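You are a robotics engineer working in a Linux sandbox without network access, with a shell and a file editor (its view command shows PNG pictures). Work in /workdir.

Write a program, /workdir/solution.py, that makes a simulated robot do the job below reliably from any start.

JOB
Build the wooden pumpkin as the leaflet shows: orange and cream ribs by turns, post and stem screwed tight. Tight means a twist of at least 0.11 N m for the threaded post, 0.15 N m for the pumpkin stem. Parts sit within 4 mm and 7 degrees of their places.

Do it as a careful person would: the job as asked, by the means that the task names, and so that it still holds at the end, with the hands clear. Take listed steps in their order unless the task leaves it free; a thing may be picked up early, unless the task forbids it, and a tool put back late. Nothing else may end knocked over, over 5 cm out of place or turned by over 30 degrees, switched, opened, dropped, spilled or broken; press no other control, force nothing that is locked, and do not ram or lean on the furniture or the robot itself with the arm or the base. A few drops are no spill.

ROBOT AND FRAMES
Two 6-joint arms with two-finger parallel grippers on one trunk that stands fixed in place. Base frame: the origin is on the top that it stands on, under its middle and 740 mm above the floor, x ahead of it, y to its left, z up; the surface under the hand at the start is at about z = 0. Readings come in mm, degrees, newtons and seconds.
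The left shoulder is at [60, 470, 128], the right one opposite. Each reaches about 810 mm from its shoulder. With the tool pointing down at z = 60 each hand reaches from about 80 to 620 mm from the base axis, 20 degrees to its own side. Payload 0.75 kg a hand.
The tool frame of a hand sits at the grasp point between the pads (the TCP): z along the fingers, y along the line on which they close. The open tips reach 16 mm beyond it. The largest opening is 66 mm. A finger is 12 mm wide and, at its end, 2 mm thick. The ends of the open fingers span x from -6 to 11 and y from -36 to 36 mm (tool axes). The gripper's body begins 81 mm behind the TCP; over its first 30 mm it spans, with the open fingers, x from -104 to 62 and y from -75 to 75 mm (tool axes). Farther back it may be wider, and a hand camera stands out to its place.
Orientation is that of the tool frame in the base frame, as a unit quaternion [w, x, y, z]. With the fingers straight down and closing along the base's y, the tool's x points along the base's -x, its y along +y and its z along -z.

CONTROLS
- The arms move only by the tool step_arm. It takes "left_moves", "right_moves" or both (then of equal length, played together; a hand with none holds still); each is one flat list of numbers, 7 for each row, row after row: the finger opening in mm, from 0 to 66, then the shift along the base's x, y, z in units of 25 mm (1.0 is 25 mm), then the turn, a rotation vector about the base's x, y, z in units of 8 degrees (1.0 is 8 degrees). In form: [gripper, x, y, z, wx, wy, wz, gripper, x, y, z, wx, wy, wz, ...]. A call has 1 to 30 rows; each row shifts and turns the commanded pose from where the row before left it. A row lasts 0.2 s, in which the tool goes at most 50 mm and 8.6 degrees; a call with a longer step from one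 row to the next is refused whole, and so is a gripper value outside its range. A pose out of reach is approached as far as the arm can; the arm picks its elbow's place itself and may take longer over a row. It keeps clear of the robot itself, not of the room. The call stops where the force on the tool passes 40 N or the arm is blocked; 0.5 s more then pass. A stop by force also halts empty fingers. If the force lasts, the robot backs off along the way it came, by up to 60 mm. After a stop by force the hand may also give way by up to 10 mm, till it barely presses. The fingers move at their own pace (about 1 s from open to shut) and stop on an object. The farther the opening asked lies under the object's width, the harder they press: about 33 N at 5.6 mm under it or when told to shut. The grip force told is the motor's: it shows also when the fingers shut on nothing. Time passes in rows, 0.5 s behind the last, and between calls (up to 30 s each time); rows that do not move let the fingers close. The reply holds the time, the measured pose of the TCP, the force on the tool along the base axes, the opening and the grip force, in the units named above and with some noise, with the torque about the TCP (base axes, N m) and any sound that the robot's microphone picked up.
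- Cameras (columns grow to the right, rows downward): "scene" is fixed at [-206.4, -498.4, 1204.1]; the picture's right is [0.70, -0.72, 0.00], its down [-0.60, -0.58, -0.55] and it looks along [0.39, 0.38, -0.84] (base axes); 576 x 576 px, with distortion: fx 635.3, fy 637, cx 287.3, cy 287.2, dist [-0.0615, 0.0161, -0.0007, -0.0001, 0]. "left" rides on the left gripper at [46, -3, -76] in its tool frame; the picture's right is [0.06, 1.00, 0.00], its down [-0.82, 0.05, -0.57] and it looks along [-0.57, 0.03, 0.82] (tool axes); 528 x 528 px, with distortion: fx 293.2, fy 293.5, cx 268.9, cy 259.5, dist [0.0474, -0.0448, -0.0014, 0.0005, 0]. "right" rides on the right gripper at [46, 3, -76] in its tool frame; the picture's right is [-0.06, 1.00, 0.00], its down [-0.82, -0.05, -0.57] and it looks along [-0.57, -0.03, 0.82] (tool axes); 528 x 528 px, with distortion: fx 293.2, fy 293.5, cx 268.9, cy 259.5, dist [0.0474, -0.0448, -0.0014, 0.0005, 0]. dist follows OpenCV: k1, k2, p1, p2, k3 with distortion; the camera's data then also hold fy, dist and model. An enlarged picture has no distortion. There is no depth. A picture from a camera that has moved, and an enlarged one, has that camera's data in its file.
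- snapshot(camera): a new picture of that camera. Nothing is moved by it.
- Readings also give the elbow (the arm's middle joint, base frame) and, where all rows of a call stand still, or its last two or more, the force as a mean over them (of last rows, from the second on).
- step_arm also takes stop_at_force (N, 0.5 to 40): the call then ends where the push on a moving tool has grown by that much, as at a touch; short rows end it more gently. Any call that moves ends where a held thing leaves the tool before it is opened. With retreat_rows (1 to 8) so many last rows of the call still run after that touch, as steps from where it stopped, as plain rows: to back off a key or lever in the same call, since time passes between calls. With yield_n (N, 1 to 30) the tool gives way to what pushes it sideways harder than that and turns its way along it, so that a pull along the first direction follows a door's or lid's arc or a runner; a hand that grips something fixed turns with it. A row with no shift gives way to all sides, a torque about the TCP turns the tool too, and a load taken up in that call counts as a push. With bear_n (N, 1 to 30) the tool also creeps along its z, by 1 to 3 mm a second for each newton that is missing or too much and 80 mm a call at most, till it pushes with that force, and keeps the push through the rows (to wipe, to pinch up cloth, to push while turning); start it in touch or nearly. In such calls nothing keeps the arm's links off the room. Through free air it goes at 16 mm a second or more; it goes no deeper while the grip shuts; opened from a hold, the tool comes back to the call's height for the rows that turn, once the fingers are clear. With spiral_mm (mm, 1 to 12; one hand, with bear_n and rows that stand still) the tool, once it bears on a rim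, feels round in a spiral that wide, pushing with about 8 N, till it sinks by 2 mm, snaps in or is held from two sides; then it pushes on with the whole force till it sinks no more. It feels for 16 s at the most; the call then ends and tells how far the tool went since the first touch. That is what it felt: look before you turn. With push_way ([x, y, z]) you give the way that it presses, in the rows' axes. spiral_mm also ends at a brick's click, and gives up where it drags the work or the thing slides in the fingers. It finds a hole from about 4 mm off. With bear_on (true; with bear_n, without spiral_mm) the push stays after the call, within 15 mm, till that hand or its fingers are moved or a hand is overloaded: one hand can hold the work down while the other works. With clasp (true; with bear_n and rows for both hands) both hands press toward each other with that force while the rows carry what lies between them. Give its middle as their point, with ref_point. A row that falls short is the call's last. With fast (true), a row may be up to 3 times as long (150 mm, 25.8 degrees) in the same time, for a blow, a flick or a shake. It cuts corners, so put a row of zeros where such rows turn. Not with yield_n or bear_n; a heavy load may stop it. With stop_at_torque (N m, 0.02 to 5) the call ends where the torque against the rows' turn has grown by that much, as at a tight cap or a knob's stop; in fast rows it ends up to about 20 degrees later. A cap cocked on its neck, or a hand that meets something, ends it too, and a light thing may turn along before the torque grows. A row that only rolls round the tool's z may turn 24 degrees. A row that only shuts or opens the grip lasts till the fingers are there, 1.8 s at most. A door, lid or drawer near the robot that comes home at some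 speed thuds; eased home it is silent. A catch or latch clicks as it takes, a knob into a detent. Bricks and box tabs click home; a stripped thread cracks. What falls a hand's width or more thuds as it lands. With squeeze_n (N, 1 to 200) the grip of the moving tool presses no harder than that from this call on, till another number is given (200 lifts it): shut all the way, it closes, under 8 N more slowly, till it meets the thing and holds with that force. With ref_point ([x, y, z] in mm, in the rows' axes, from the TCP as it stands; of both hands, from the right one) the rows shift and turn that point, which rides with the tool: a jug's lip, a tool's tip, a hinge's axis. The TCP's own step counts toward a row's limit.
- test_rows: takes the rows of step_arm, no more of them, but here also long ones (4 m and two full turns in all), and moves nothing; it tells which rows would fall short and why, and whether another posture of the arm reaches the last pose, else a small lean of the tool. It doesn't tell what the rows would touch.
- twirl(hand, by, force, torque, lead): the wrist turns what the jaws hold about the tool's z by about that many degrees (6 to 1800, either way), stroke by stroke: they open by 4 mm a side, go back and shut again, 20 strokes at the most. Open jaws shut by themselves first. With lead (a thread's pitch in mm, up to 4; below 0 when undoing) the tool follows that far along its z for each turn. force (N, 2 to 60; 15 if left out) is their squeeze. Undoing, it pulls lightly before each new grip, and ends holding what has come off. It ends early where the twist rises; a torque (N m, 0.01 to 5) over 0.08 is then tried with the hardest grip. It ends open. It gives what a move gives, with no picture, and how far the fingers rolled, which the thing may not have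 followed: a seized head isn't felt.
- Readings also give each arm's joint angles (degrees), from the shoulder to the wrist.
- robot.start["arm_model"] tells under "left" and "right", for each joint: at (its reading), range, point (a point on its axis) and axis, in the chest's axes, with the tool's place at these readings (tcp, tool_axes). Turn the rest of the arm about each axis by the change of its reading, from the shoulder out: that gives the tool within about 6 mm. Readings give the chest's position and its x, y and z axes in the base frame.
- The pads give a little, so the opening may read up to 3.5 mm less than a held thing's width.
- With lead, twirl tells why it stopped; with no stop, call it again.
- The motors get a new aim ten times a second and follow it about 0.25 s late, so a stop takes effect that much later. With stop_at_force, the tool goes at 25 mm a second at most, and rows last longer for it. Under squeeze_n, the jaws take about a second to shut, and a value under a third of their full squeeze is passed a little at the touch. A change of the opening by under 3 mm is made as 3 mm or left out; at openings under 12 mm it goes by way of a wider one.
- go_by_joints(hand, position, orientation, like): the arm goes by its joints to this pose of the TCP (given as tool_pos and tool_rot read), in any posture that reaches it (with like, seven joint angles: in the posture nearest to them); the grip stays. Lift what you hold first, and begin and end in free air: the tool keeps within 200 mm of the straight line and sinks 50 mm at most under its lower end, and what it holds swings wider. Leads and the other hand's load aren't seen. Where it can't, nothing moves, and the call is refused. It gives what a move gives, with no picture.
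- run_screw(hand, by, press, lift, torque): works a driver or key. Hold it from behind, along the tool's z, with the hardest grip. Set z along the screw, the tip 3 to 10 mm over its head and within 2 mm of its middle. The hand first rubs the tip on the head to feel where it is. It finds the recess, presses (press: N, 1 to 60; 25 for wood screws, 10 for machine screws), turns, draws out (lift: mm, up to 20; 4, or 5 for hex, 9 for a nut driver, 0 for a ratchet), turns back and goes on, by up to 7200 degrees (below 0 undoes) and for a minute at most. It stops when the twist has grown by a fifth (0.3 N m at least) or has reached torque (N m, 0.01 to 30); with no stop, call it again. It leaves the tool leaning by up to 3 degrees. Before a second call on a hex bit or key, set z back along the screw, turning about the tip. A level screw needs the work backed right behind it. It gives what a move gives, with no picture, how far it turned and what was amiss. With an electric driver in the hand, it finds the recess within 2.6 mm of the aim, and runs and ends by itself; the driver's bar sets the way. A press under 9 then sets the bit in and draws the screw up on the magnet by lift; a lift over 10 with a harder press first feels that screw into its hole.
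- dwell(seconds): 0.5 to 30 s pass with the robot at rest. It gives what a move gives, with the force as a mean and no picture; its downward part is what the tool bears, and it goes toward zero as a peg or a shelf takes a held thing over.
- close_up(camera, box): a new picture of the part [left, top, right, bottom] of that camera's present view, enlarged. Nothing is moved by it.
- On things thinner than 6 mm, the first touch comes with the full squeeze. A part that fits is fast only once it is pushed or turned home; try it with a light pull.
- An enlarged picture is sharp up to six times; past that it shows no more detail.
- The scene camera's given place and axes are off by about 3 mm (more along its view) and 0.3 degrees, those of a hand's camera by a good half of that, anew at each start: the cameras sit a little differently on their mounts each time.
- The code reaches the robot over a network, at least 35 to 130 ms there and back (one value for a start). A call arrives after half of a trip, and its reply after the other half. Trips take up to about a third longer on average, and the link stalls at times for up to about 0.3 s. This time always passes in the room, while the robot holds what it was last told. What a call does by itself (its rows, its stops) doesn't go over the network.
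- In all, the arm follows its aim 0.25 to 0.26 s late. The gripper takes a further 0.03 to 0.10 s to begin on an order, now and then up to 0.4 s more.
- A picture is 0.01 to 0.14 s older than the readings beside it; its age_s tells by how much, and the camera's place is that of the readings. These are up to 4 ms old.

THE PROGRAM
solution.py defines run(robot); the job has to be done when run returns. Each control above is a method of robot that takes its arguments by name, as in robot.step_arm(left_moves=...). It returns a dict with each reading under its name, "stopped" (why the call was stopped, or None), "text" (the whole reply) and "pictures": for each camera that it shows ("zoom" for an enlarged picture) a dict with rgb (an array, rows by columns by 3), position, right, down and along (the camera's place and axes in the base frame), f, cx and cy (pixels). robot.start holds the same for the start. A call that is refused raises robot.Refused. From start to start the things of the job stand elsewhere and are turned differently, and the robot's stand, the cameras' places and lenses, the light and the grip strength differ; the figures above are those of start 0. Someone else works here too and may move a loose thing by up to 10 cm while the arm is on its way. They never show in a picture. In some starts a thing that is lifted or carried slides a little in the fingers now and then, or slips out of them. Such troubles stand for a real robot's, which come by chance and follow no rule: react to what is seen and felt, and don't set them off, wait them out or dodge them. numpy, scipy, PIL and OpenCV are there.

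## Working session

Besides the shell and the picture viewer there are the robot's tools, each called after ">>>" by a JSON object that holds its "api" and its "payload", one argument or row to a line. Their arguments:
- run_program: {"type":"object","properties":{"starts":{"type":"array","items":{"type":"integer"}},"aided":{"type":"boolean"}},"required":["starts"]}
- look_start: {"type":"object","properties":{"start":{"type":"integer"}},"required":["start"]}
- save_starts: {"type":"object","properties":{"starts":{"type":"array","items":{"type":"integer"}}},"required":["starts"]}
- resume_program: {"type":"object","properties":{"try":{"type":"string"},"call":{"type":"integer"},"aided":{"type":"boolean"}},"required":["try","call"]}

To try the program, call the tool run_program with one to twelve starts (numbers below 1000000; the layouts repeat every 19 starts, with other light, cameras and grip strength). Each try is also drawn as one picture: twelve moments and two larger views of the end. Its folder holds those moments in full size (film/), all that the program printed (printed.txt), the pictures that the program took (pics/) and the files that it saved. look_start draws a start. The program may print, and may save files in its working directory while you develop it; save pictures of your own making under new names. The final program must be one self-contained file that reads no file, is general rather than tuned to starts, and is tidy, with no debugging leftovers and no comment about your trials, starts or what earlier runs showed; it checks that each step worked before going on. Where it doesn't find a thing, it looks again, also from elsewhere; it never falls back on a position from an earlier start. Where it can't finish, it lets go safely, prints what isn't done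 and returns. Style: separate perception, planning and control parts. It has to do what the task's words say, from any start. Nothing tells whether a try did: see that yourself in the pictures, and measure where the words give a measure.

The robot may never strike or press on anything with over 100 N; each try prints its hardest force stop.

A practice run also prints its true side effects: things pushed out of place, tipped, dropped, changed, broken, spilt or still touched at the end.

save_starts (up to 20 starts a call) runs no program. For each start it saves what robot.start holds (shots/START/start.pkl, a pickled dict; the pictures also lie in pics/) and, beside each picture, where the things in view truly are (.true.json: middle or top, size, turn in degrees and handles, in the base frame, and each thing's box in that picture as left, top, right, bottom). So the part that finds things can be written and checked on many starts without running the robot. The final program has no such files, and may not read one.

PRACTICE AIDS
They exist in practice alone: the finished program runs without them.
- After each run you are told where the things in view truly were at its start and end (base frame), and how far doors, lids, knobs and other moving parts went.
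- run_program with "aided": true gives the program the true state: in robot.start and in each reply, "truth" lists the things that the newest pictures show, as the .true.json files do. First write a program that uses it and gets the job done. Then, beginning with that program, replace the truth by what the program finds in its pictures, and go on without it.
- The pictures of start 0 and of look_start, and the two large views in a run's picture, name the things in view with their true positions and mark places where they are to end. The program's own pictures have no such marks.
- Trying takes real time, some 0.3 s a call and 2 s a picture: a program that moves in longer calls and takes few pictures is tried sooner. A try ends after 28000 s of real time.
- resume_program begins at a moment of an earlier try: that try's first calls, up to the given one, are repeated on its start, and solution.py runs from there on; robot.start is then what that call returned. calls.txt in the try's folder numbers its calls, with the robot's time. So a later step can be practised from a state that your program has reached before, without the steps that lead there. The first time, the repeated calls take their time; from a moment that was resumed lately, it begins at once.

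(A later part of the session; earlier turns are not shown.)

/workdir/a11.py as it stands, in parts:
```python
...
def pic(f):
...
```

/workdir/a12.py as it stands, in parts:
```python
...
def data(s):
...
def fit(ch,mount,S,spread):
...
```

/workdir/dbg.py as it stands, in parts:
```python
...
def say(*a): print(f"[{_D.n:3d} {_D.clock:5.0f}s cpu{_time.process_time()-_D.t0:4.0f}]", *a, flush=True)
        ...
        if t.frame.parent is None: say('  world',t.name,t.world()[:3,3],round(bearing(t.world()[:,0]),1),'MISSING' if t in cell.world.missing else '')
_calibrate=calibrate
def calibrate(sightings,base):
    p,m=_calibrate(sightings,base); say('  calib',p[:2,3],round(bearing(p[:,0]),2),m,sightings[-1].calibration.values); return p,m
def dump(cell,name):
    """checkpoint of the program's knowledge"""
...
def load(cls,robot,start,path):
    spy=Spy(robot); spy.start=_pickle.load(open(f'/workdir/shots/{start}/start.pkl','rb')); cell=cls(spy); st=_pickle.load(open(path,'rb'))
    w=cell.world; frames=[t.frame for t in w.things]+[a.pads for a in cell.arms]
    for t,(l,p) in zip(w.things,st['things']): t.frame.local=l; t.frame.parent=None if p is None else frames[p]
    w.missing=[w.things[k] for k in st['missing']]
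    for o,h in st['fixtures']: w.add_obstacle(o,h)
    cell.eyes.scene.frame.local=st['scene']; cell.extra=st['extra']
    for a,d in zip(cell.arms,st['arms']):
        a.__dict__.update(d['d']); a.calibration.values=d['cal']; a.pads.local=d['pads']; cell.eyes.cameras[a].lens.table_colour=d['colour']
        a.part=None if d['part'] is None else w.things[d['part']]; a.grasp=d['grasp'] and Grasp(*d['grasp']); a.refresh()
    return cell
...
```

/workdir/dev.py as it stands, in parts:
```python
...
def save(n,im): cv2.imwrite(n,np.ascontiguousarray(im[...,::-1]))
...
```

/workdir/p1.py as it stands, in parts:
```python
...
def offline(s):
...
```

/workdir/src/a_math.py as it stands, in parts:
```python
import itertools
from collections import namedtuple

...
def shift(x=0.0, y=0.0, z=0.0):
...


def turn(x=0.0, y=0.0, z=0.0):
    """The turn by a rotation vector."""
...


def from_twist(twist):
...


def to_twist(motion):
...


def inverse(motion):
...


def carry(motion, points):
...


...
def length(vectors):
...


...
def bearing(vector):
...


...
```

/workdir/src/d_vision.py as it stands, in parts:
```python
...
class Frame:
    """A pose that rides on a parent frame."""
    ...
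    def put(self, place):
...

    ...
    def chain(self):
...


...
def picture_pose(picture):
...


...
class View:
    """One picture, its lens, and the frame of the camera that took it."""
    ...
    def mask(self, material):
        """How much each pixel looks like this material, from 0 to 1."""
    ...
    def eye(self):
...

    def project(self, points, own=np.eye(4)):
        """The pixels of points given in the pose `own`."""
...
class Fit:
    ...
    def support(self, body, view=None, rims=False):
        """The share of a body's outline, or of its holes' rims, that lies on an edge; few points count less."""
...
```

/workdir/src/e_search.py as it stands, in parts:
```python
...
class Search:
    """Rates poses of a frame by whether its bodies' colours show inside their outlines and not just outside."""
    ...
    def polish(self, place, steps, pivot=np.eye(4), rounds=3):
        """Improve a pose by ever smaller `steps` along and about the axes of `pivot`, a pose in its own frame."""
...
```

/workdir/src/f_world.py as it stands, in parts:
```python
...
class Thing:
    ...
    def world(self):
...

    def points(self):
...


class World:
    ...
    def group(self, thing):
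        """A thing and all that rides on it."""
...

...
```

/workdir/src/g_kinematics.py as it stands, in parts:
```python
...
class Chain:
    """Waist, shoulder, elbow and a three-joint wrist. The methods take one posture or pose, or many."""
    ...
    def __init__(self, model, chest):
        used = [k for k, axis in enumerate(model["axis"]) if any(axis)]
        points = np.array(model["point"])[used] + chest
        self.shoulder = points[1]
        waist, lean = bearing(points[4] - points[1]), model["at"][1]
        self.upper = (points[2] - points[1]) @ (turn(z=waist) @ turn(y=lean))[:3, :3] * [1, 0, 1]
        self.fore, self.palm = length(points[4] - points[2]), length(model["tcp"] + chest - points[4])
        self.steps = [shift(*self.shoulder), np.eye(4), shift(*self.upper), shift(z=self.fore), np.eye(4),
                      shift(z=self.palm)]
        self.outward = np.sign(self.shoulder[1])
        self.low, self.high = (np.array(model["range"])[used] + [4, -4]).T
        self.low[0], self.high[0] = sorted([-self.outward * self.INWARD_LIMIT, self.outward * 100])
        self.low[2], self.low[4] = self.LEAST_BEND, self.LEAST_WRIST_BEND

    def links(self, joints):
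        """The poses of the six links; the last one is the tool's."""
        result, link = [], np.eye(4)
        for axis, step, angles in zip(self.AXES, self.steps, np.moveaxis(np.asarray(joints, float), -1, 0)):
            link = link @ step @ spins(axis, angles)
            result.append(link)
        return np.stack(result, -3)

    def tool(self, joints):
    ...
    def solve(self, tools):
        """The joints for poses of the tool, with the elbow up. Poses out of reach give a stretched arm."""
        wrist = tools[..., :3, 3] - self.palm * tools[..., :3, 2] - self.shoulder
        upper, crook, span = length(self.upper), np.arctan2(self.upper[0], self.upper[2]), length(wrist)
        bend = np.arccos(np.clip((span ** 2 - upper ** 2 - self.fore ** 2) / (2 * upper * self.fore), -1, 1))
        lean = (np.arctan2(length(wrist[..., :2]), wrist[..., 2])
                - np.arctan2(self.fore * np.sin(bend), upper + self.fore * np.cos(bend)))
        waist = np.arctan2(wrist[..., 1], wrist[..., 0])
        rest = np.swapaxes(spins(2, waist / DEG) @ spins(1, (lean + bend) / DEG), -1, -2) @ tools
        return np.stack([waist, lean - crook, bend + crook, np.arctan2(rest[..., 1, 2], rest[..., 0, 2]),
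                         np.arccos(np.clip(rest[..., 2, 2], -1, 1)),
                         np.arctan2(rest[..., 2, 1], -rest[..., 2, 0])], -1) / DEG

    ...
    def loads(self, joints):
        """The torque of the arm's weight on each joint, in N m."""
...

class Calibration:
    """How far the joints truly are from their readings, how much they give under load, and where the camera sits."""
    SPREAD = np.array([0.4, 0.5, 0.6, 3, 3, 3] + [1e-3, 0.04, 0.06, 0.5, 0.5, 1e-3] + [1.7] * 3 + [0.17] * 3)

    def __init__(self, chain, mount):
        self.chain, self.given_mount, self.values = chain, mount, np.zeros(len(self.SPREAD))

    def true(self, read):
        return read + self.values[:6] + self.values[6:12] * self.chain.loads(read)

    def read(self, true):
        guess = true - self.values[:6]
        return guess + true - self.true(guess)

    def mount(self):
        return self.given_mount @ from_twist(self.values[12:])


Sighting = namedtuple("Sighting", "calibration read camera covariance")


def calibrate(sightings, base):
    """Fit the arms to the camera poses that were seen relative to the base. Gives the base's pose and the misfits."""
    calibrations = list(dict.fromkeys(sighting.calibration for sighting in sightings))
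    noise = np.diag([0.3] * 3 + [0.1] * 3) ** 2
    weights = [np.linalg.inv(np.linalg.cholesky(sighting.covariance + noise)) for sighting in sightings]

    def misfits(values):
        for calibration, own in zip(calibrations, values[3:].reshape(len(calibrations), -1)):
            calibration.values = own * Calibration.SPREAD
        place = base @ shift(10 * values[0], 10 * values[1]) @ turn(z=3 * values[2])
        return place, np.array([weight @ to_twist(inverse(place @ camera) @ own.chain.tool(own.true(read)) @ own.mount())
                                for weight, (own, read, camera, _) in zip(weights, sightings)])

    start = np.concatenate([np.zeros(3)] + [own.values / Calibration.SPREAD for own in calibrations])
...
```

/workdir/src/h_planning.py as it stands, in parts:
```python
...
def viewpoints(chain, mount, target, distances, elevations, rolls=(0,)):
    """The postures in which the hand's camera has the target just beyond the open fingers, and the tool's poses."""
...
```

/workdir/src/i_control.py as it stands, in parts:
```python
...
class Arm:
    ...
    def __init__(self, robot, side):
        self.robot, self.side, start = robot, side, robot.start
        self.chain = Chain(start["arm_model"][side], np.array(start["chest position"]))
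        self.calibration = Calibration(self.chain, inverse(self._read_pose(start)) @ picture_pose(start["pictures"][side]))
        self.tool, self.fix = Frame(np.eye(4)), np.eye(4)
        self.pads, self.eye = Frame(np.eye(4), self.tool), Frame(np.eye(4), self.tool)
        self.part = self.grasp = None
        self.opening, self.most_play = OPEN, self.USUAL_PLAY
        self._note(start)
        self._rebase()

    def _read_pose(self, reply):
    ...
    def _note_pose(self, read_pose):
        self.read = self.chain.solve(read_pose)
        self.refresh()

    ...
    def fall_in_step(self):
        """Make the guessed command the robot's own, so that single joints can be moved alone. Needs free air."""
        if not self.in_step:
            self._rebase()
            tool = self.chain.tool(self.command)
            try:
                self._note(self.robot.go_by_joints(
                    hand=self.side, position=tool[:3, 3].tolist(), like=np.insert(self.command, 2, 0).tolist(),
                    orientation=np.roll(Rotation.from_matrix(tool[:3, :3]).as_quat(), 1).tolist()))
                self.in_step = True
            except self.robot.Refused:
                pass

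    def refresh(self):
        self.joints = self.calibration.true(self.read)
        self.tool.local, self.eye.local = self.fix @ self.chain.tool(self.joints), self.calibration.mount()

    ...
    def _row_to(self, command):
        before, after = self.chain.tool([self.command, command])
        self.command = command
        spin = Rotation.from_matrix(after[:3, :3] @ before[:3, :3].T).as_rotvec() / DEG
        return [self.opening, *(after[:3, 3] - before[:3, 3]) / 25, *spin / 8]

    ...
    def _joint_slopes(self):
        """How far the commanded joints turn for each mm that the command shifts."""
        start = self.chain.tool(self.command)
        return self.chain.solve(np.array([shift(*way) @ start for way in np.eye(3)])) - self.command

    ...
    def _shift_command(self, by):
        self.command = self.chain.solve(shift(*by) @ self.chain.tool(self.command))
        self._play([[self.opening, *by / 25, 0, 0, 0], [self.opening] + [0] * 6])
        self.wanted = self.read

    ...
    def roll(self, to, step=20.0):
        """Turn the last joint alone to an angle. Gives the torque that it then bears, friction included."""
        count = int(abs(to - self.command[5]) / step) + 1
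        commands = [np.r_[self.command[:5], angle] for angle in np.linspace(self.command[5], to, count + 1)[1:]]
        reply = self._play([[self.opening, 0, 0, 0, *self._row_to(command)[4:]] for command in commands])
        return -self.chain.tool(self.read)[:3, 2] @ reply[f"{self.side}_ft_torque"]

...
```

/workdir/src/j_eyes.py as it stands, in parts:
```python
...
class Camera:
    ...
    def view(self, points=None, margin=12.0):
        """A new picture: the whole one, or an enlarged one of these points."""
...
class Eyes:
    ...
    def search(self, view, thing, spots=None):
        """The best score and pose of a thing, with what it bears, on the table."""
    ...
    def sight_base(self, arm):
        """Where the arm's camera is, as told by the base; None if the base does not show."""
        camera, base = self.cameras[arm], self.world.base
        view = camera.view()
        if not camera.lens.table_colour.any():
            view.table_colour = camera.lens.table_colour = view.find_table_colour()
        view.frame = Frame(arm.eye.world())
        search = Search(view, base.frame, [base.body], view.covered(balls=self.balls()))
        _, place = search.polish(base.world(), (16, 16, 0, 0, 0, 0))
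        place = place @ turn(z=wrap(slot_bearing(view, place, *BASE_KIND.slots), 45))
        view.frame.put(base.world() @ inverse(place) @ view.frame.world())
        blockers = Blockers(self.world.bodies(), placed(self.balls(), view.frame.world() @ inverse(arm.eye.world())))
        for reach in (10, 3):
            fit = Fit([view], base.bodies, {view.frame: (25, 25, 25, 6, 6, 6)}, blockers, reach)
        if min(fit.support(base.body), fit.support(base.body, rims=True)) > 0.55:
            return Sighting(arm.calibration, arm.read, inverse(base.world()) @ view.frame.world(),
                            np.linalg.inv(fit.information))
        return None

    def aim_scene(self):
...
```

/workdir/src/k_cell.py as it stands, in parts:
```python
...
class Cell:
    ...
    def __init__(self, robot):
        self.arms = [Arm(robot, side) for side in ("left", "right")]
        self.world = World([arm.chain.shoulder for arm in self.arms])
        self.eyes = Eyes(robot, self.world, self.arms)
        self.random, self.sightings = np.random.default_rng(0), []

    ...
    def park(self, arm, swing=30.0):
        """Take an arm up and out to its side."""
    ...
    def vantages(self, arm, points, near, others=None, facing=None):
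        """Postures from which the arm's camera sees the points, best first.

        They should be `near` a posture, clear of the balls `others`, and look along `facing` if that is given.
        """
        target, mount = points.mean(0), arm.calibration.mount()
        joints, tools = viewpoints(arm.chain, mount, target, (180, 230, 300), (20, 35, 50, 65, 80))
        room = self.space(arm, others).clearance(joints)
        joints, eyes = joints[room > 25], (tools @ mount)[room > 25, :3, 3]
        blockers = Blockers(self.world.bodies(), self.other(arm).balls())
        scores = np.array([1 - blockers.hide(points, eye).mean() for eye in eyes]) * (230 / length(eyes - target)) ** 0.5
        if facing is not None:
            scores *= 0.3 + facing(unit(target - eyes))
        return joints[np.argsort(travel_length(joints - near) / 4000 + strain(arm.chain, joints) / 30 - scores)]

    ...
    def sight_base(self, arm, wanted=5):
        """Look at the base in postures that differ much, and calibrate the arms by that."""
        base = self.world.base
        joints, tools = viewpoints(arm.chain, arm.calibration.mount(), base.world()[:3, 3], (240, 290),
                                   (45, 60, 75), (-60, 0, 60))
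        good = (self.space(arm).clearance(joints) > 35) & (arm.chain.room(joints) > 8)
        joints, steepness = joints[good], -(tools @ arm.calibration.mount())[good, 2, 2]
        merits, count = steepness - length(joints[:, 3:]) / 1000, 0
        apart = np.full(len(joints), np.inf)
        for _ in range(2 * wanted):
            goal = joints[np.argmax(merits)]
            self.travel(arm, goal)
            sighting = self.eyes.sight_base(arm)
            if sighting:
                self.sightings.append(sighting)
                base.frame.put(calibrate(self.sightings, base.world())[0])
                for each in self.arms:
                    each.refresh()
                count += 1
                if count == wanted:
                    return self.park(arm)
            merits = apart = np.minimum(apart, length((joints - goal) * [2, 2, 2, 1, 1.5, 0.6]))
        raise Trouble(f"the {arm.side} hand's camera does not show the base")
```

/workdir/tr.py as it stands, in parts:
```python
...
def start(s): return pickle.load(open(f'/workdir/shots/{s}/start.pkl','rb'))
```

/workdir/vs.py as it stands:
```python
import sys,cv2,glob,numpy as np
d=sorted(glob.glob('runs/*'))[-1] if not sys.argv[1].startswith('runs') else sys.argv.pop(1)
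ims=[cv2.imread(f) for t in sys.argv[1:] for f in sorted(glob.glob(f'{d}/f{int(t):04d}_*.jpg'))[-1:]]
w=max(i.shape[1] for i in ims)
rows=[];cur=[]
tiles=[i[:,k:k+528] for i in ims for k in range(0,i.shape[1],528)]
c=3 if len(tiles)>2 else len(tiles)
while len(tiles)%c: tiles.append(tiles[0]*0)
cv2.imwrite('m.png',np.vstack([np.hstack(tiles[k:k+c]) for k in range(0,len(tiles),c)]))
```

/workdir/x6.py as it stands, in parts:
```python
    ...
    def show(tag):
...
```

```bash
cd /workdir; python - <<'E'
def sub(p,*pairs):
    s=open(p).read()
    for a,b in pairs:
        assert s.count(a)==1,(p,a,s.count(a)); s=s.replace(a,b)
    open(p,'w').write(s)
open('ed.py','w').write('''def sub(p,*pairs):
    p='/workdir/'+p; s=open(p).read()
    for a,b in pairs:
        assert s.count(a)==1,(p,a,s.count(a)); s=s.replace(a,b)
    open(p,'w').write(s)
''')
sub('src/a_math.py',("import itertools\n","import copy\nimport itertools\n"))
s=open('src/g_kinematics.py').read()
i=s.index('class Calibration:')
s=s[:i]+'''class Calibration:
    """How an arm truly is: its joints' offsets, their give under load, its camera's mount and the place of its foot."""
    SPREAD = np.array([1e-3, 0.5, 0.5, 3, 3, 3] + [1e-3, 0.025, 0.03, 0.25, 0.25, 1e-3] + [1.7] * 3 + [0.17] * 3
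                      + [9, 5, 2.5, 0.2, 0.5, 0.9])

    def __init__(self, nominal, mount):
        self.chain, self.given_mount, self.sightings = copy.copy(nominal), mount, []
        self.adopt(np.zeros(len(self.SPREAD)))

    def adopt(self, values):
        self.values, self.mount = values, self.given_mount @ from_twist(values[12:18])
        self.chain.foot = shift(*self.chain.shoulder) @ from_twist(values[18:]) @ shift(*-self.chain.shoulder)

    def true(self, read):
        return read + self.values[:6] + self.values[6:12] * self.chain.loads(read)

    def read(self, true):
        guess = true - self.values[:6]
        return guess + true - self.true(guess)

    def learn(self, read, camera, covariance):
        """Fit the arm to all the poses in which its camera has been seen, this one included."""
        weight = np.linalg.inv(np.linalg.cholesky(covariance + np.diag([0.3] * 3 + [0.1] * 3) ** 2))
        self.sightings.append((read, inverse(camera), weight))

        def misfits(values):
            self.adopt(values * self.SPREAD)
            return np.concatenate([values] + [weight @ to_twist(back @ self.chain.tool(self.true(read)) @ self.mount)
                                              for read, back, weight in self.sightings])

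        misfits(least_squares(misfits, self.values / self.SPREAD, loss="soft_l1", f_scale=2.5, max_nfev=12).x)


'''
open('src/g_kinematics.py','w').write(s)
sub('src/g_kinematics.py',
("        self.shoulder = points[1]\n","        self.shoulder, self.foot = points[1], np.eye(4)\n"),
("        result, link = [], np.eye(4)\n","        result, link = [], self.foot\n"),
("        wrist = tools[..., :3, 3] - self.palm","        tools = inverse(self.foot) @ tools\n        wrist = tools[..., :3, 3] - self.palm"))
sub('src/i_control.py',
('''        self.chain = Chain(start["arm_model"][side], np.array(start["chest position"]))
        self.calibration = Calibration(self.chain, inverse(self._read_pose(start)) @ picture_pose(start["pictures"][side]))
        self.tool, self.fix = Frame(np.eye(4)), np.eye(4)
''','''        self.nominal = Chain(start["arm_model"][side], np.array(start["chest position"]))
        mount = inverse(self._read_pose(start)) @ picture_pose(start["pictures"][side])
        self.calibration = Calibration(self.nominal, mount)
        self.chain, self.tool, self.fix = self.calibration.chain, Frame(np.eye(4)), np.eye(4)
'''),
("self.read = self.chain.solve(read_pose)","self.read = self.nominal.solve(read_pose)"),
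("            tool = self.chain.tool(self.command)\n","            tool = self.nominal.tool(self.command)\n"),
("self.calibration.mount()","self.calibration.mount"),
("before, after = self.chain.tool([self.command, command])","before, after = self.nominal.tool([self.command, command])"),
("""        start = self.chain.tool(self.command)
        return self.chain.solve(""","""        start = self.nominal.tool(self.command)
        return self.nominal.solve("""),
("self.command = self.chain.solve(shift(*by) @ self.chain.tool(self.command))","self.command = self.nominal.solve(shift(*by) @ self.nominal.tool(self.command))"),
("return -self.chain.tool(self.read)[:3, 2] @","return -self.tool.world()[:3, 2] @"))
sub('src/j_eyes.py',
('''"""Where the arm's camera is, as told by the base; None if the base does not show."""''','''"""Calibrate an arm by where the base shows its camera to be; say whether the base shows."""'''),
('''        if min(fit.support(base.body), fit.support(base.body, rims=True)) > 0.55:
            return Sighting(arm.calibration, arm.read, inverse(base.world()) @ view.frame.world(),
                            np.linalg.inv(fit.information))
        return None
''','''        if min(fit.support(base.body), fit.support(base.body, rims=True)) < 0.55:
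            return False
        arm.calibration.learn(arm.read, view.frame.world(), np.linalg.inv(fit.information))
        arm.refresh()
        return True
'''))
sub('src/k_cell.py',
("self.random, self.sightings = np.random.default_rng(0), []","self.random = np.random.default_rng(0)"),
("target, mount = points.mean(0), arm.calibration.mount()","target, mount = points.mean(0), arm.calibration.mount"),
("viewpoints(arm.chain, arm.calibration.mount(), base","viewpoints(arm.chain, arm.calibration.mount, base"),
("tools @ arm.calibration.mount())","tools @ arm.calibration.mount)"),
("merits, count = steepness - length(joints[:, 3:]) / 1000, 0","merits = steepness - length(joints[:, 3:]) / 1000"),
('''            sighting = self.eyes.sight_base(arm)
            if sighting:
                self.sightings.append(sighting)
                base.frame.put(calibrate(self.sightings, base.world())[0])
                for each in self.arms:
                    each.refresh()
                count += 1
                if count == wanted:
                    return self.park(arm)
''','''            if self.eyes.sight_base(arm) and len(arm.calibration.sightings) >= wanted:
                return self.park(arm)
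'''))
sub('dbg.py',('''_calibrate=calibrate
def calibrate(sightings,base):
    p,m=_calibrate(sightings,base); say('  calib',p[:2,3],round(bearing(p[:,0]),2),m,sightings[-1].calibration.values); return p,m
''','''_learn=Calibration.learn
def _le(s,*a):
    _learn(s,*a); say('  calib',np.array([length(w@to_twist(b@s.chain.tool(s.true(r))@s.mount)) for r,b,w in s.sightings]),s.values[[1,2,3,4,5,18,19,20,21,22,23]])
Calibration.learn=_le
'''),("a.calibration.values=d['cal']","a.calibration.adopt(np.r_[d['cal'],np.zeros(24-len(d['cal']))])"))
E
cat > a14.py <<'E'
from a12 import *
for s in (4,6,8,9,11,12):
    arms,b,b0,st=data(s)
    for k,(ch,mount,S) in enumerate(arms):
        E=b0@inverse(b); res={}
        rack=shift(430,300*(1-2*k),150)@turn(y=180)
        for n in (1,3,4,5,6,7,10):
            c=Calibration(ch,mount)
            for r,cam,cov in S[:n]: c.learn(r,E@cam,cov)
            res[n]=np.array([c.chain.tool(c.true(ch.solve(P)))[:3,3] for P in (rack,shift(*b[:2,3],150)@turn(y=180))])
        print(s,k,' '.join(f"{n}:{length(res[n]-res[10]).round(1)}" for n in res if n<10),'err',res[10][0]-carry(E,rack[:3,3]),res[10][1]-carry(E,[*b[:2,3],150]))
E
python a14.py; python mont.py m.png 3 528 runs/031_start7/pics/*_scene.png runs/031_start10/pics/*_scene.png
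```

```text
4 0 1:[3.4 2.2] 3:[3.  0.8] 4:[1.2 0.5] 5:[0.3 0.6] 6:[0.2 0.5] 7:[0.4 0.5] err [ 2.06  3.49 -0.14] [ 9.82 14.1   1.93]
4 1 1:[2.4 0.9] 3:[3.7 0.6] 4:[3.1 0.4] 5:[2.2 0.5] 6:[1.3 0.5] 7:[0.3 0.4] err [-2.14  2.98  0.36] [-6.49  7.53  3.13]
6 0 1:[1.9 4.2] 3:[1.8 0.8] 4:[0.8 0.5] 5:[0.8 0.3] 6:[0.3 0.2] 7:[0.3 0.3] err [-4.12  2.39 -0.02] [-3.57 12.52 -5.26]
6 1 1:[4.  1.6] 3:[2.2 0.3] 4:[2.3 0.2] 5:[2.2 0.3] 6:[2.  0.3] 7:[0.8 0.3] err [ 1.16  1.24 -1.57] [ 1.1   1.32 -2.83]
8 0 1:[1.7 2.7] 3:[2.2 1. ] 4:[1.5 1.4] 5:[0.9 0.8] 6:[0.6 0.5] 7:[0.2 0.3] err [-3.58  0.48  0.99] [-5.31 -1.77  3.48]
8 1 1:[5.2 2.4] 3:[1.5 0.5] 4:[1.2 0.4] 5:[1.6 0.3] 6:[1.4 0.5] 7:[0.3 0.1] err [-0.24  3.33  0.01] [-4.54  2.66  4.95]
9 0 1:[3.  3.1] 3:[4.2 0.7] 4:[3.4 0.5] 5:[3.4 0.6] 6:[1.1 0.1] 7:[1.1 0.2] err [-0.76 -1.28  1.25] [-0.12  2.44  1.45]
9 1 1:[5.5 2.4] 3:[1.1 0.8] 4:[1.4 0.5] 5:[1.  0.3] 6:[1.3 0.3] 7:[0.3 0.1] err [ 0.68  1.99 -0.03] [-2.55  6.23 -1.28]
11 0 1:[2.9 5.1] 3:[2.  0.5] 4:[1.4 0.5] 5:[1.2 0.7] 6:[0.4 0.9] 7:[0.8 0.4] err [ 0.49  2.41 -0.99] [ 2.21 -1.11  1.48]
11 1 1:[1.2 2.3] 3:[3.2 0.3] 4:[3.5 0.3] 5:[2.8 0.6] 6:[0.3 0.1] 7:[0.6 0.2] err [ 0.24  0.47 -1.18] [-1.69  4.06 -1.35]
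12 0 1:[3.9 2.9] 3:[1.1 0.6] 4:[1.8 0.5] 5:[2.1 0.5] 6:[1.3 0.5] 7:[0.5 0.4] err [-3.34  1.   -0.77] [-0.78  2.39 -3.44]
12 1 1:[5.4 2.6] 3:[2.2 0.4] 4:[2.2 0.4] 5:[2.2 0.3] 6:[1.9 0.3] 7:[0.6 0.1] err [ 1.75 -2.53 -0.57] [ 5.76 -4.21 -0.58]
```

View /workdir/m.png

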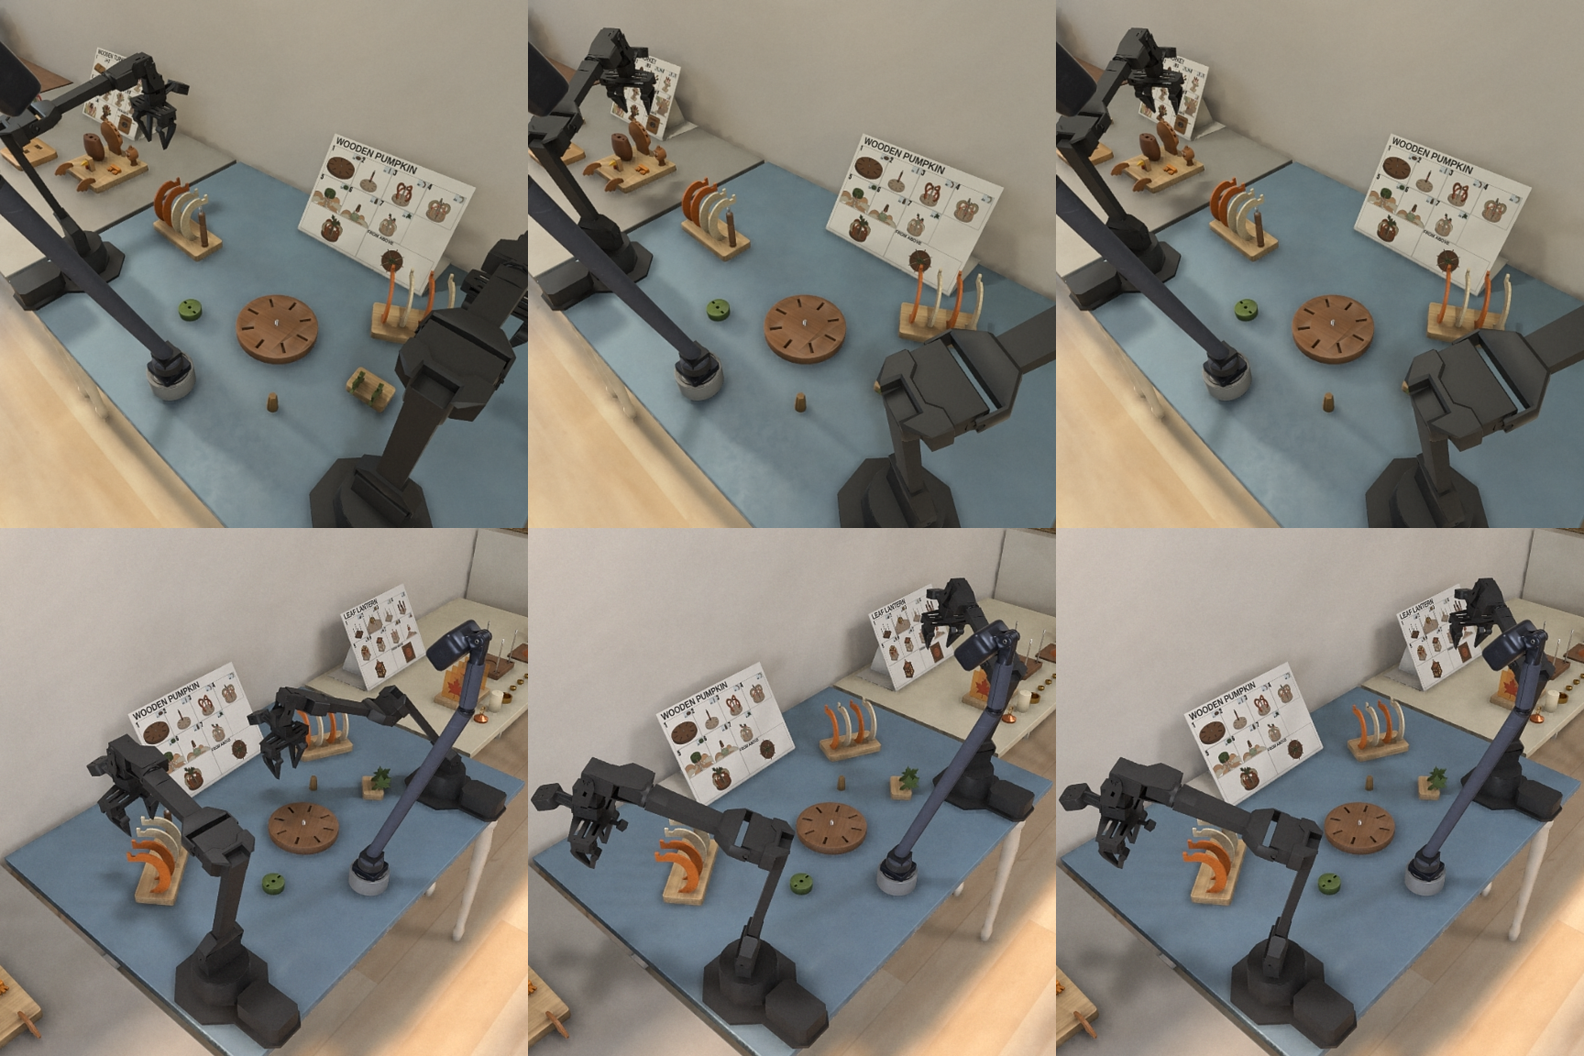

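```bash
cd /workdir; cat > a15.py <<'E'
from p1 import *
from a11 import pic,ov,Image
c=offline(10); w=c.world; b=w.holders[2]; print(to_twist(b.world()),[t.name for t in w.missing])
v=View(pic('runs/031_start10/pics/008_scene' if 0 else sorted(glob.glob('runs/031_start10/pics/*_scene.png'))[-1][:-4]),c.eyes.scene.frame,c.eyes.scene.lens.table_colour)
true=b.world(); w.missing.append(b)
sc,pl=c.eyes.search(v,b); print(sc,to_twist(pl))
S=Search(v,b.frame,[m.body for m in w.group(b)])
for f in (0,180): r=S.polish(true@turn(z=f),(6,6,0,0,0,6)); print(r[0],to_twist(r[1]))
u=v.project(true[:3,3]).astype(int); sl=np.s_[u[1]-40:u[1]+30,u[0]-35:u[0]+35]
print(c.eyes.scene.frame.world()[:3,3])
Image.fromarray(cv2.resize(np.hstack([v.rgb[sl]]+[np.dstack([v.mask(m)[sl]*255]*3).astype(np.uint8) for m in('pine','green')]),None,fx=6,fy=6,interpolation=0)).save('m.png')
E
python a15.py; grep -n -A70 'pick .* crown' runs/030_start0/printed.txt | grep -v '  fit' | cut -c1-220
```

```text
[ 209. -322.    0.   -0.   -0. -143.] ['short rack']
0.24789204583906005 [ 195.54 -315.88    0.      0.      0.     36.  ]
0.5724579235884738 [ 196.08 -314.83    0.     -0.     -0.   -143.  ]
0.2655894841886206 [ 194.59 -317.83    0.      0.      0.     35.5 ]
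[-594.3 1060.  1212.2]
252:[828  1043s cpu  64] pick left crown
255-[840  1061s cpu  64]    took 57.0 32.8
256-[847  1069s cpu  64] hover left post
258-[854  1087s cpu  66]    gauge [ 2.59 -0.33 10.85] [ 0.45 -0.51  1.11] sup 0.84 [-1.06  0.49  0.1  -0.08 -0.15 -0.24]
260-[862  1093s cpu  66]    gauge [ 1.4   2.06 15.92] [ 0.15 -0.45  1.18] sup 0.85 [-1.05  0.48  0.04 -0.27 -0.24 -0.19]
262-[867  1096s cpu  67]    gauge [ 0.61  2.3  15.97] [ 1.11 -0.69  2.8 ] sup 0.89 [-1.14  0.68 -0.18  0.06  0.22 -1.8 ]
264-[874  1102s cpu  68]    gauge [ 1.65  2.46 15.89] [-0.66  0.51 -0.49] sup 0.85 [-1.07  0.57 -0.02 -0.09 -0.18 -0.89]
266-[881  1107s cpu  69]    gauge [1.4  2.17 4.42] [-0.56  0.41 -0.81] sup 0.87 [-1.06  0.52  0.01  0.03 -0.17 -0.44]
267-[888  1115s cpu  69]    pressed 0.1 calls 7 [  6.1 -10.8   6. ] [0.26 0.57 0.36 0.08 0.14 0.21]
269-[894  1118s cpu  70]    gauge [0.94 2.1  5.06] [-0.14 -0.31 -0.2 ] sup 0.85 [-1.07  0.48  0.06 -0.22 -0.15 -0.22]
270-[902  1128s cpu  70]    pressed 0.2 calls 8 [  4.5 -11.5   6.3] [0.25 0.57 0.51 0.08 0.21 0.2 ]
272-[912  1135s cpu  70]    gauge [0.91 1.39 6.96] [ 0.76 -0.36  1.24] sup 0.89 [-1.14  0.7  -0.17  0.15  0.17 -1.83]
273-[918  1142s cpu  71]    pressed 0.4 calls 6 [  4.7 -13.1   5.9] [0.29 0.6  0.5  0.08 0.19 0.23]
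275-[927  1148s cpu  71]    gauge [1.31 1.91 5.11] [-1.15  0.36 -1.04] sup 0.90 [-1.06  0.56  0.01  0.22 -0.18 -0.57]
276-[933  1156s cpu  71]    pressed 0.0 calls 6 [  4.7 -10.6   6.6] [0.36 0.56 0.47 0.11 0.18 0.3 ]
278-[943  1163s cpu  72]    gauge [1.46 2.59 4.81] [ 0.24 -0.34  0.18] sup 0.87 [-1.05  0.54  0.04  0.02 -0.22 -0.39]
279-[951  1172s cpu  72]    pressed 0.4 calls 8 [ 5.6 -8.7  6.9] [0.29 0.64 0.66 0.08 0.2  0.19]
280-Traceback (most recent call last):
281-  File "solution.py", line 1936, in run
282-    c.mount(w.crown,w.post,[turn(z=45*sl[r])@shift(z=CROWN_SEAT) for r in w.ribs if r.material=='orange']); dump(c,'crown')
283-    ~~~~~~~^^^^^^^^^^^^^^^^^^^^^^^^^^^^^^^^^^^^^^^^^^^^^^^^^^^^^^^^^^^^^^^^^^^^^^^^^^^^^^^^^^^^^^^^^^^^^^^
284-  File "solution.py", line 1806, in mount
285-    self.insert(plan.arm, onto, seat)
286-    ~~~~~~~~~~~^^^^^^^^^^^^^^^^^^^^^^
287-  File "solution.py", line 1741, in insert
288-    raise Trouble(f"the {part.name} does not go in")
289-<run_path>.Trouble: the crown does not go in
290-
291-                                                                                                                                                                                                                        
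```

View /workdir/m.png

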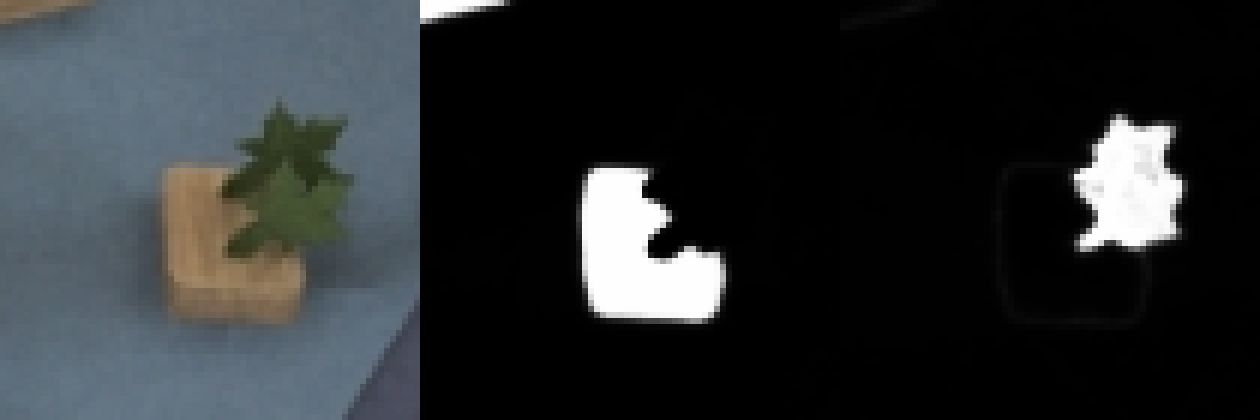

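```bash
cd /workdir; sed -n 256,279p runs/030_start0/printed.txt | grep '  fit' | sed 's/rib:[0-9./]* //g' | cut -c1-330; python - <<'E'
import pickle,numpy as np
np.set_printoptions(precision=2,suppress=True,linewidth=200)
for c in pickle.load(open('runs/030_start0/creeps.pkl','rb')):
    if 862<c[0]<895: print(c[0],c[1],c[2],'step',c[7],'got',c[8],'joints',c[6])
E
python vs.py runs/030_start0 881 894
```

```text
[854  1087s cpu  66]   fit f0854_113 crown:0.86/0.93/0.57 base:0.68/0.64/0.00 post:0.86/0.75/0.67 | pads[-1.1  0.5  0.1 -0.1 -0.1 -0.2] left[-0.4  0.6 -0.6 -0.1  0.2  0.2] base[-0.7 -0.5 -0.  -0.   0.  -0.4] cream rib[ 0.2 -0.3 -0.1 -2.1 -0.1 -0. ] orange rib[ 0.  -0.1 -0.   0.3 -0.1 -0.7] cream rib[-0.1  0.2  0.8  0.   0.   0.6
[862  1093s cpu  66]   fit f0862_114 crown:0.87/0.93/0.61 base:0.62/0.68/0.00 post:0.81/0.76/0.67 | cream rib[-0.   0.3  0.1 -2.1 -0.1  0.3]
[867  1096s cpu  67]   fit f0867_115 crown:0.88/0.92/0.72 base:0.56/0.67/0.00 post:0.85/0.78/0.67 | pads[-0.1  0.2 -0.2  0.3  0.5 -1.6] cream rib[-0.   0.2  0.1 -2.1 -0.2  0.1]
[874  1102s cpu  68]   fit f0874_116 crown:0.86/0.93/0.62 base:0.54/0.62/0.00 post:0.86/0.80/0.67 | pads[ 0.1 -0.1  0.2 -0.1 -0.4  0.9] cream rib[-0.   0.1  0.1 -2.1 -0.2  0. ]
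[881  1107s cpu  69]   fit f0881_117 crown:0.86/0.92/0.66 base:0.59/0.64/0.00 post:0.89/0.84/0.67 | cream rib[ 0.   0.1  0.1 -2.1 -0.3  0. ]
[894  1118s cpu  70]   fit f0894_118 crown:0.86/0.92/0.61 base:0.63/0.65/0.00 post:0.85/0.81/0.67 | cream rib[-0.1  0.  -0.  -2.1 -0.2  0.1]
[912  1135s cpu  70]   fit f0912_119 crown:0.88/0.93/0.70 base:0.59/0.65/0.00 post:0.85/0.82/0.67 | pads[-0.1  0.2 -0.2  0.4  0.3 -1.6] orange rib[-0.   0.   0.1 -0.6  0.1  0.1] cream rib[-0.1 -0.   0.  -2.1 -0.2  0. ]
[927  1148s cpu  71]   fit f0927_120 crown:0.86/0.92/0.76 base:0.63/0.62/0.00 post:0.86/0.79/0.67 | pads[ 0.1 -0.1  0.2  0.1 -0.3  1.3] orange rib[-0.1 -0.  -0.1 -0.6  0.1  0. ] cream rib[ 0.   0.   0.  -2.1 -0.2  0.1]
[943  1163s cpu  72]   fit f0943_121 crown:0.88/0.92/0.65 base:0.63/0.65/0.00 post:0.80/0.78/0.67 | orange rib[-0.1  0.   0.  -0.6  0.1 -0. ] cream rib[-0.   0.   0.  -2.1 -0.3  0. ] cam[ 0.   0.  -0.6  0.   0.   0. ]
863 left True step [-1.4  -2.06  0.08] got [-2.57 -3.56 -0.23] joints [-64.12  23.83  62.73  -8.87  85.02  45.81]
864 left True step [1.17 1.49 0.3 ] got [0.68 1.46 0.06] joints [-64.    23.9   62.56  -8.82  85.49  45.89]
869 left True step [0.94 3.76 0.12] got [1.36 4.15 0.74] joints [-63.45  23.17  63.84  -9.91  84.21  49.38]
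870 left True step [-0.43 -0.39 -0.61] got [ 0.02  0.08 -0.29] joints [-63.45  23.06  64.09  -9.9   83.97  49.41]
871 left True step [-0.45 -0.47 -0.33] got [-0.  -0.2 -0. ] joints [-63.47  23.1   64.03  -9.88  83.98  49.3 ]
875 left True step [-1.65 -2.46  0.11] got [-4.19 -4.89  0.19] joints [-63.87  23.08  64.09  -9.91  83.53  49.03]
876 left True step [ 2.54  2.43 -0.07] got [ 2.01  2.34 -0.23] joints [-63.56  23.09  64.06  -9.88  83.95  49.31]
877 left True step [ 0.26  0.04 -5.42] got [ 0.68 -0.57 -4.06] joints [-63.48  23.02  64.99 -10.    82.88  49.55]
878 left True step [-0.16  0.65 -6.79] got [-0.11  0.84 -7.44] joints [-63.5   22.98  66.42  -9.93  81.73  49.66]
882 left True step [-1.4  -2.17 -1.42] got [-2.03 -4.42  0.1 ] joints [-63.67  22.94  66.6   -9.97  81.    49.66]
883 left True step [ 0.63  2.25 -1.52] got [-0.21  1.76 -3.14] joints [-63.58  22.94  67.15 -10.05  80.94  49.88]
884 left False step [0.84 0.49 1.  ] got [ 0.71  0.63 -0.12] joints [-63.51  22.98  67.07  -9.95  81.11  49.93]
885 left False step [ 0.13 -0.14 -2.  ] got [ 0.25 -0.34 -0.78] joints [-63.51  22.88  67.41  -9.94  80.64  49.91]
886 left False step [-0.12  0.2  -2.  ] got [-0.01 -0.12 -0.18] joints [-63.47  22.89  67.45 -10.06  80.58  49.98]
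887 left False step [-0.11  0.32 -2.  ] got [ 0.04 -0.14 -0.28] joints [-63.49  22.74  67.77 -10.04  80.19  50.  ]
888 left False step [-0.15  0.46 -2.  ] got [-0.05  0.02 -0.15] joints [-63.47  22.42  68.34 -10.11  79.57  49.95]
891 left True step [ 0.81 -0.75  0.31] got [ 0.37 -0.81  0.72] joints [-63.73  23.58  65.2   -9.44  82.99  48.48]
```

View /workdir/m.png

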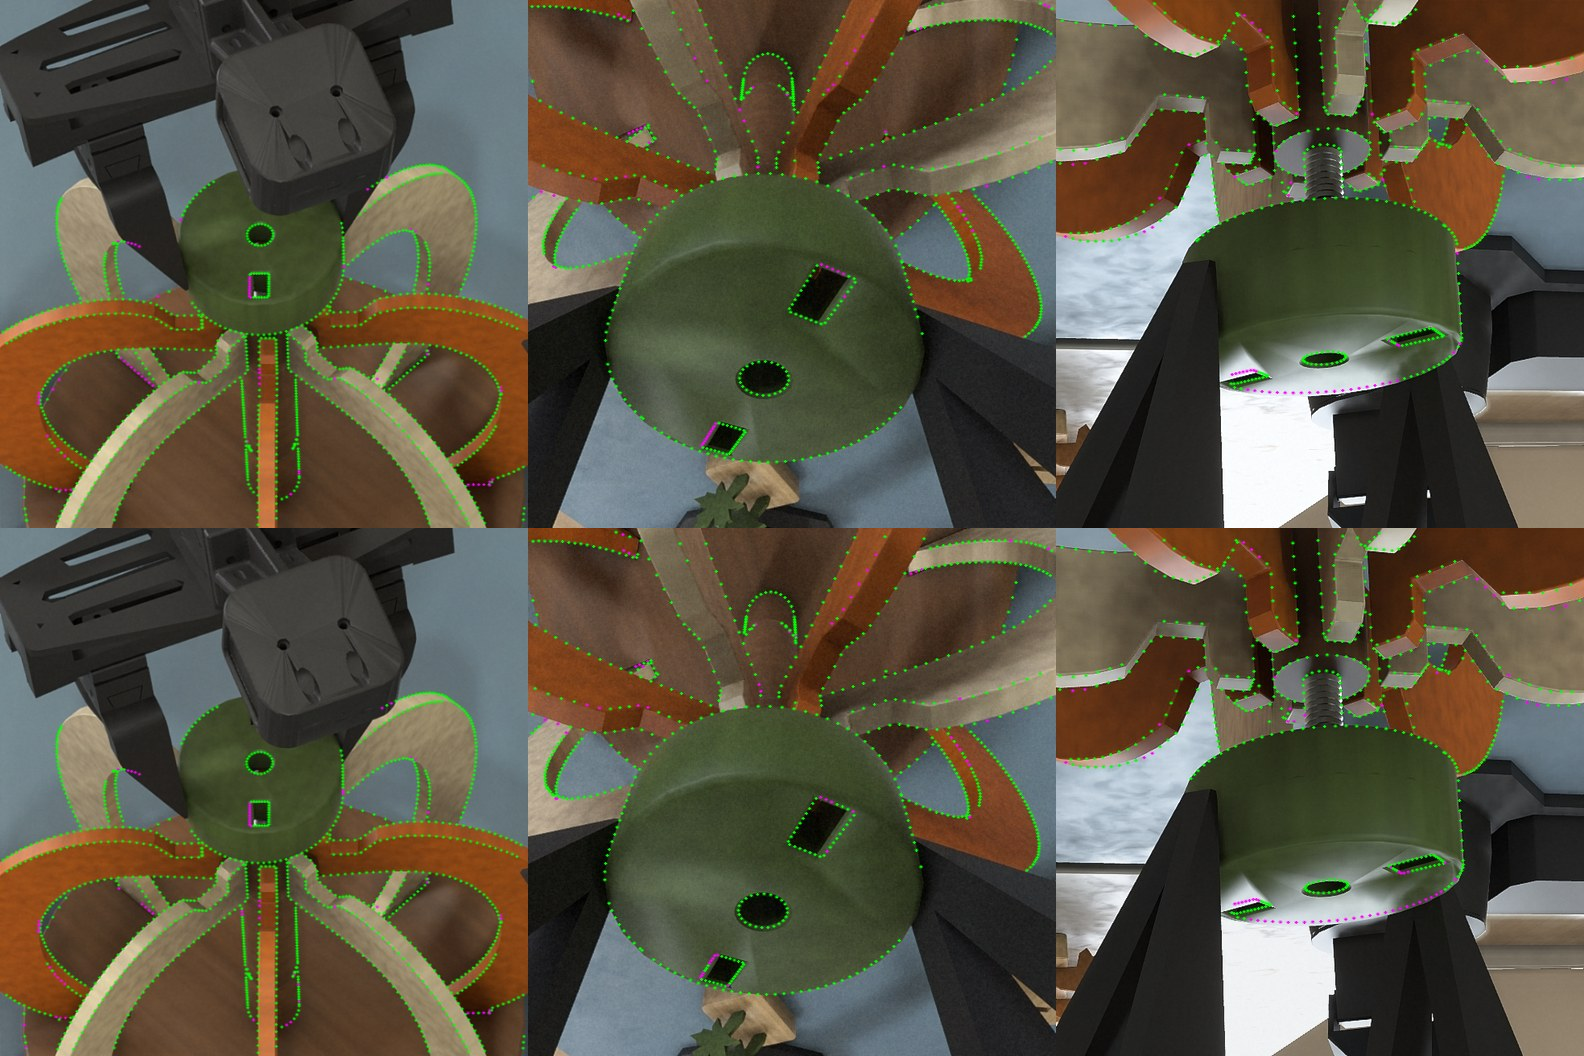

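```bash
cd /workdir; python - <<'E'
import pickle,numpy as np
np.set_printoptions(precision=2,suppress=True,linewidth=200)
C=pickle.load(open('runs/030_start0/creeps.pkl','rb'))
for a,b in zip(C,C[1:]):
    if a[1]==b[1] and 3<=b[0]-a[0]<=4 and np.allclose(a[5],b[3]) and (a[0]>760 or a[0]<130): print(a[0],b[0],a[1],'read change',b[4]-a[6],'cmd-read',a[5]-a[6])
E
grep -n . runs/030_start0/calls.txt | sed -n 876,884p | cut -c1-200; ls runs/030_start0/pics | tail -4; cat runs/030_start0/pics/$(ls runs/030_start0/pics | grep json | tail -2 | head -1)
```

```text
71 75 left read change [ 0.01 -0.18  0.34 -0.01 -0.16  0.02] cmd-read [-0.3  -1.27 -0.46 -0.33 -0.1  -0.2 ]
803 807 right read change [ 0.05 -0.01  0.02 -0.09 -0.06 -0.  ] cmd-read [-0.24 -0.82 -0.98 -0.25  0.13 -0.  ]
859 863 left read change [ 0.21 -0.45  0.74  0.03 -0.34  0.29] cmd-read [ 0.23 -0.71 -1.1  -0.15  0.43  0.02]
871 875 left read change [ 0.28 -0.54  0.9  -0.07 -0.55  0.34] cmd-read [-0.35 -1.53 -0.78 -0.03  0.07 -0.31]
878 882 left read change [ 0.25 -0.45  0.77 -0.02 -0.49  0.31] cmd-read [ 0.22 -1.49 -0.65 -0.14  0.01  0.29]
891 895 left read change [ 0.23 -0.52  0.88  0.04 -0.55  0.27] cmd-read [-0.15 -0.43 -1.19  0.1  -0.07 -0.22]
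909 913 left read change [ 0.25 -0.59  0.9  -0.06 -0.52  0.34] cmd-read [ 0.33 -0.37 -1.63 -0.07  0.25  0.21]
876:876 1105.1 s step_arm
877:877 1106.1 s step_arm
878:878 1107.1 s step_arm
879:879 1107.2 s close_up
880:880 1107.3 s close_up
881:881 1107.5 s close_up
882:882 1109.2 s step_arm
883:883 1110.2 s step_arm
884:884 1111.2 s step_arm
998_zoom.json
998_zoom.png
999_zoom.json
999_zoom.png
{"position": [-206.4, -498.4, 1204.1], "right": [0.6962, -0.7178, 0.0], "down": [-0.6001, -0.5821, -0.5486], "along": [0.3938, 0.382, -0.8361], "f": 3805.1, "cx": 373.7, "cy": 266.4, "age_s": 0.078}
```

```bash
cd /workdir; cat > a16.py <<'E'
from p1 import *
for s in (0,2,3,5):
    c=offline(s); A={a.side:a for a in c.arms}
    print(s,[to_twist(a.calibration.given_mount).round(1) for a in c.arms])
    C=pickle.load(open(f'runs/030_start{s}/creeps.pkl','rb'))
    for side in A:
        out=[]
        for a,b in zip(C,C[1:]):
            if a[1]==b[1]==side and 3<=b[0]-a[0]<=4 and np.allclose(a[5],b[3]):
                ch=A[side].nominal; out.append((a[0],to_twist(inverse(ch.tool(a[6]))@ch.tool(b[4]))))
        print('  ',side,' '.join(f'{n}:{t[:3].round(1)}' for n,t in out[::max(1,len(out)//9)]))
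E
python a16.py
```

```text
0 [array([ 45.1,  -1.9, -76.2, -28. , -26.5,  83.6]), array([ 46.7,   3. , -76.6, -26.8, -28.5,  90.2])]
   left 71:[0.2 0.4 0.2] 274:[ 2.8 -0.4 -0.3] 294:[ 2.8 -0.2 -0.4] 326:[ 2.9 -0.4 -0.3] 579:[ 2.6 -1.6  0.2] 593:[ 2.7 -1.6  0.3] 670:[ 2.   0.7 -0.2] 697:[ 2.1  1.1 -0.2] 871:[ 2.6  0.4 -0.5] 891:[ 2.6  0.4 -0.3]
   right 461:[-0.6  0.1  0.1] 466:[-0.4  0.1 -0.1] 513:[-0.2  0.3 -0. ] 523:[-0.1  0.1 -0. ] 749:[-0.5  0.2  0.2] 803:[0.  0.1 0.2]
2 [array([ 47.3,  -2.3, -76.4, -28.1, -26.4,  83.6]), array([ 46.5,   2.7, -76.5, -26.9, -28.5,  90.2])]
   left 73:[-1.  -1.7  0.1] 90:[-0.8 -1.7  0.1] 298:[ 0.3 -0.5  0.2] 308:[ 0.2 -0.4  0.1] 362:[-1.  -1.3  0.1] 372:[-0.9 -1.7  0.2] 546:[-1.6  0.4 -0.3] 553:[-1.6  0.2 -0.2] 608:[-0.  -1.3  0.1] 616:[-0.1 -1.4  0. ] 821:[-0.4 -1.8  0.2] 825:[-0.6 -1.3  0.1] 831:[-0.4 -1.6  0.1]
   right 475:[0.1 0.2 0.1] 485:[0.2 0.7 0.1] 682:[ 0.2 -0.1  0.2] 691:[-0.1  0.1  0.3] 702:[ 0.2  0.3 -0. ] 752:[-0.1  0.2  0.1] 762:[-0.2  0.2 -0.1]
3 [array([ 47.8,  -2.4, -76.3, -28.2, -26.4,  83.8]), array([ 46.7,   2.3, -76.3, -26.9, -28.5,  90.3])]
   left 69:[-0.2  0.3  0.6] 293:[-2.1 -1.3  0.1] 306:[-2.  -1.5  0.4] 335:[-2.3 -1.5  0.5] 363:[-2.2 -1.5  0.3] 421:[-0.6 -1.4  0.3] 600:[ 0.2 -0.   0.8] 657:[-1.5 -1.9  0.3] 674:[-1.3 -1.5  0.3] 862:[-0.6 -1.5 -0.2]
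   right 475:[ 0.3  0.2 -0.1] 531:[-0.2  0.6 -0.5] 757:[-0.   0.5 -0.1] 811:[ 0.1  0.1 -0. ] 922:[-0.2  0.7 -0.1] 1115:[-0.3  0.3 -0.4] 1120:[-0.   0.2 -0.3]
5 [array([ 47.4,  -3.2, -75.8, -28.2, -26.5,  83.6]), array([ 46.3,   2.5, -76.5, -26.9, -28.6,  90.1])]
   left 74:[0.2 0.7 0.1] 273:[-0.3  1.3 -0.3] 283:[-0.5  1.1 -0.1] 339:[-0.8 -0.4 -0.5] 348:[-1.1 -0.3 -0.4] 353:[-0.9 -0.4 -0.2] 533:[-1.9  0.   0. ] 543:[-1.3 -0.1  0.1] 601:[-0.   0.6  0.1] 611:[-0.1  0.7  0.2] 787:[-1.4 -0.2 -0.1] 793:[-1.1 -0.5 -0.1]
   right 410:[0.6 0.7 0.2] 417:[ 0.2  0.5 -0. ] 465:[ 0.1 -0.1 -0.1] 470:[ 0.  -0.1  0.2] 677:[0.5 0.4 0. ] 729:[-0.2  0.1  0.1] 735:[0.3 0.3 0.1] 856:[-0.1  0.1  0. ] 861:[ 0.1 -0.   0.1] 1088:[ 0.4 -0.3  0.4] 1095:[0.3 0.4 0.2] 1149:[ 0.3 -0.   0.1] 1159:[0.2 0.3 0. ]
```

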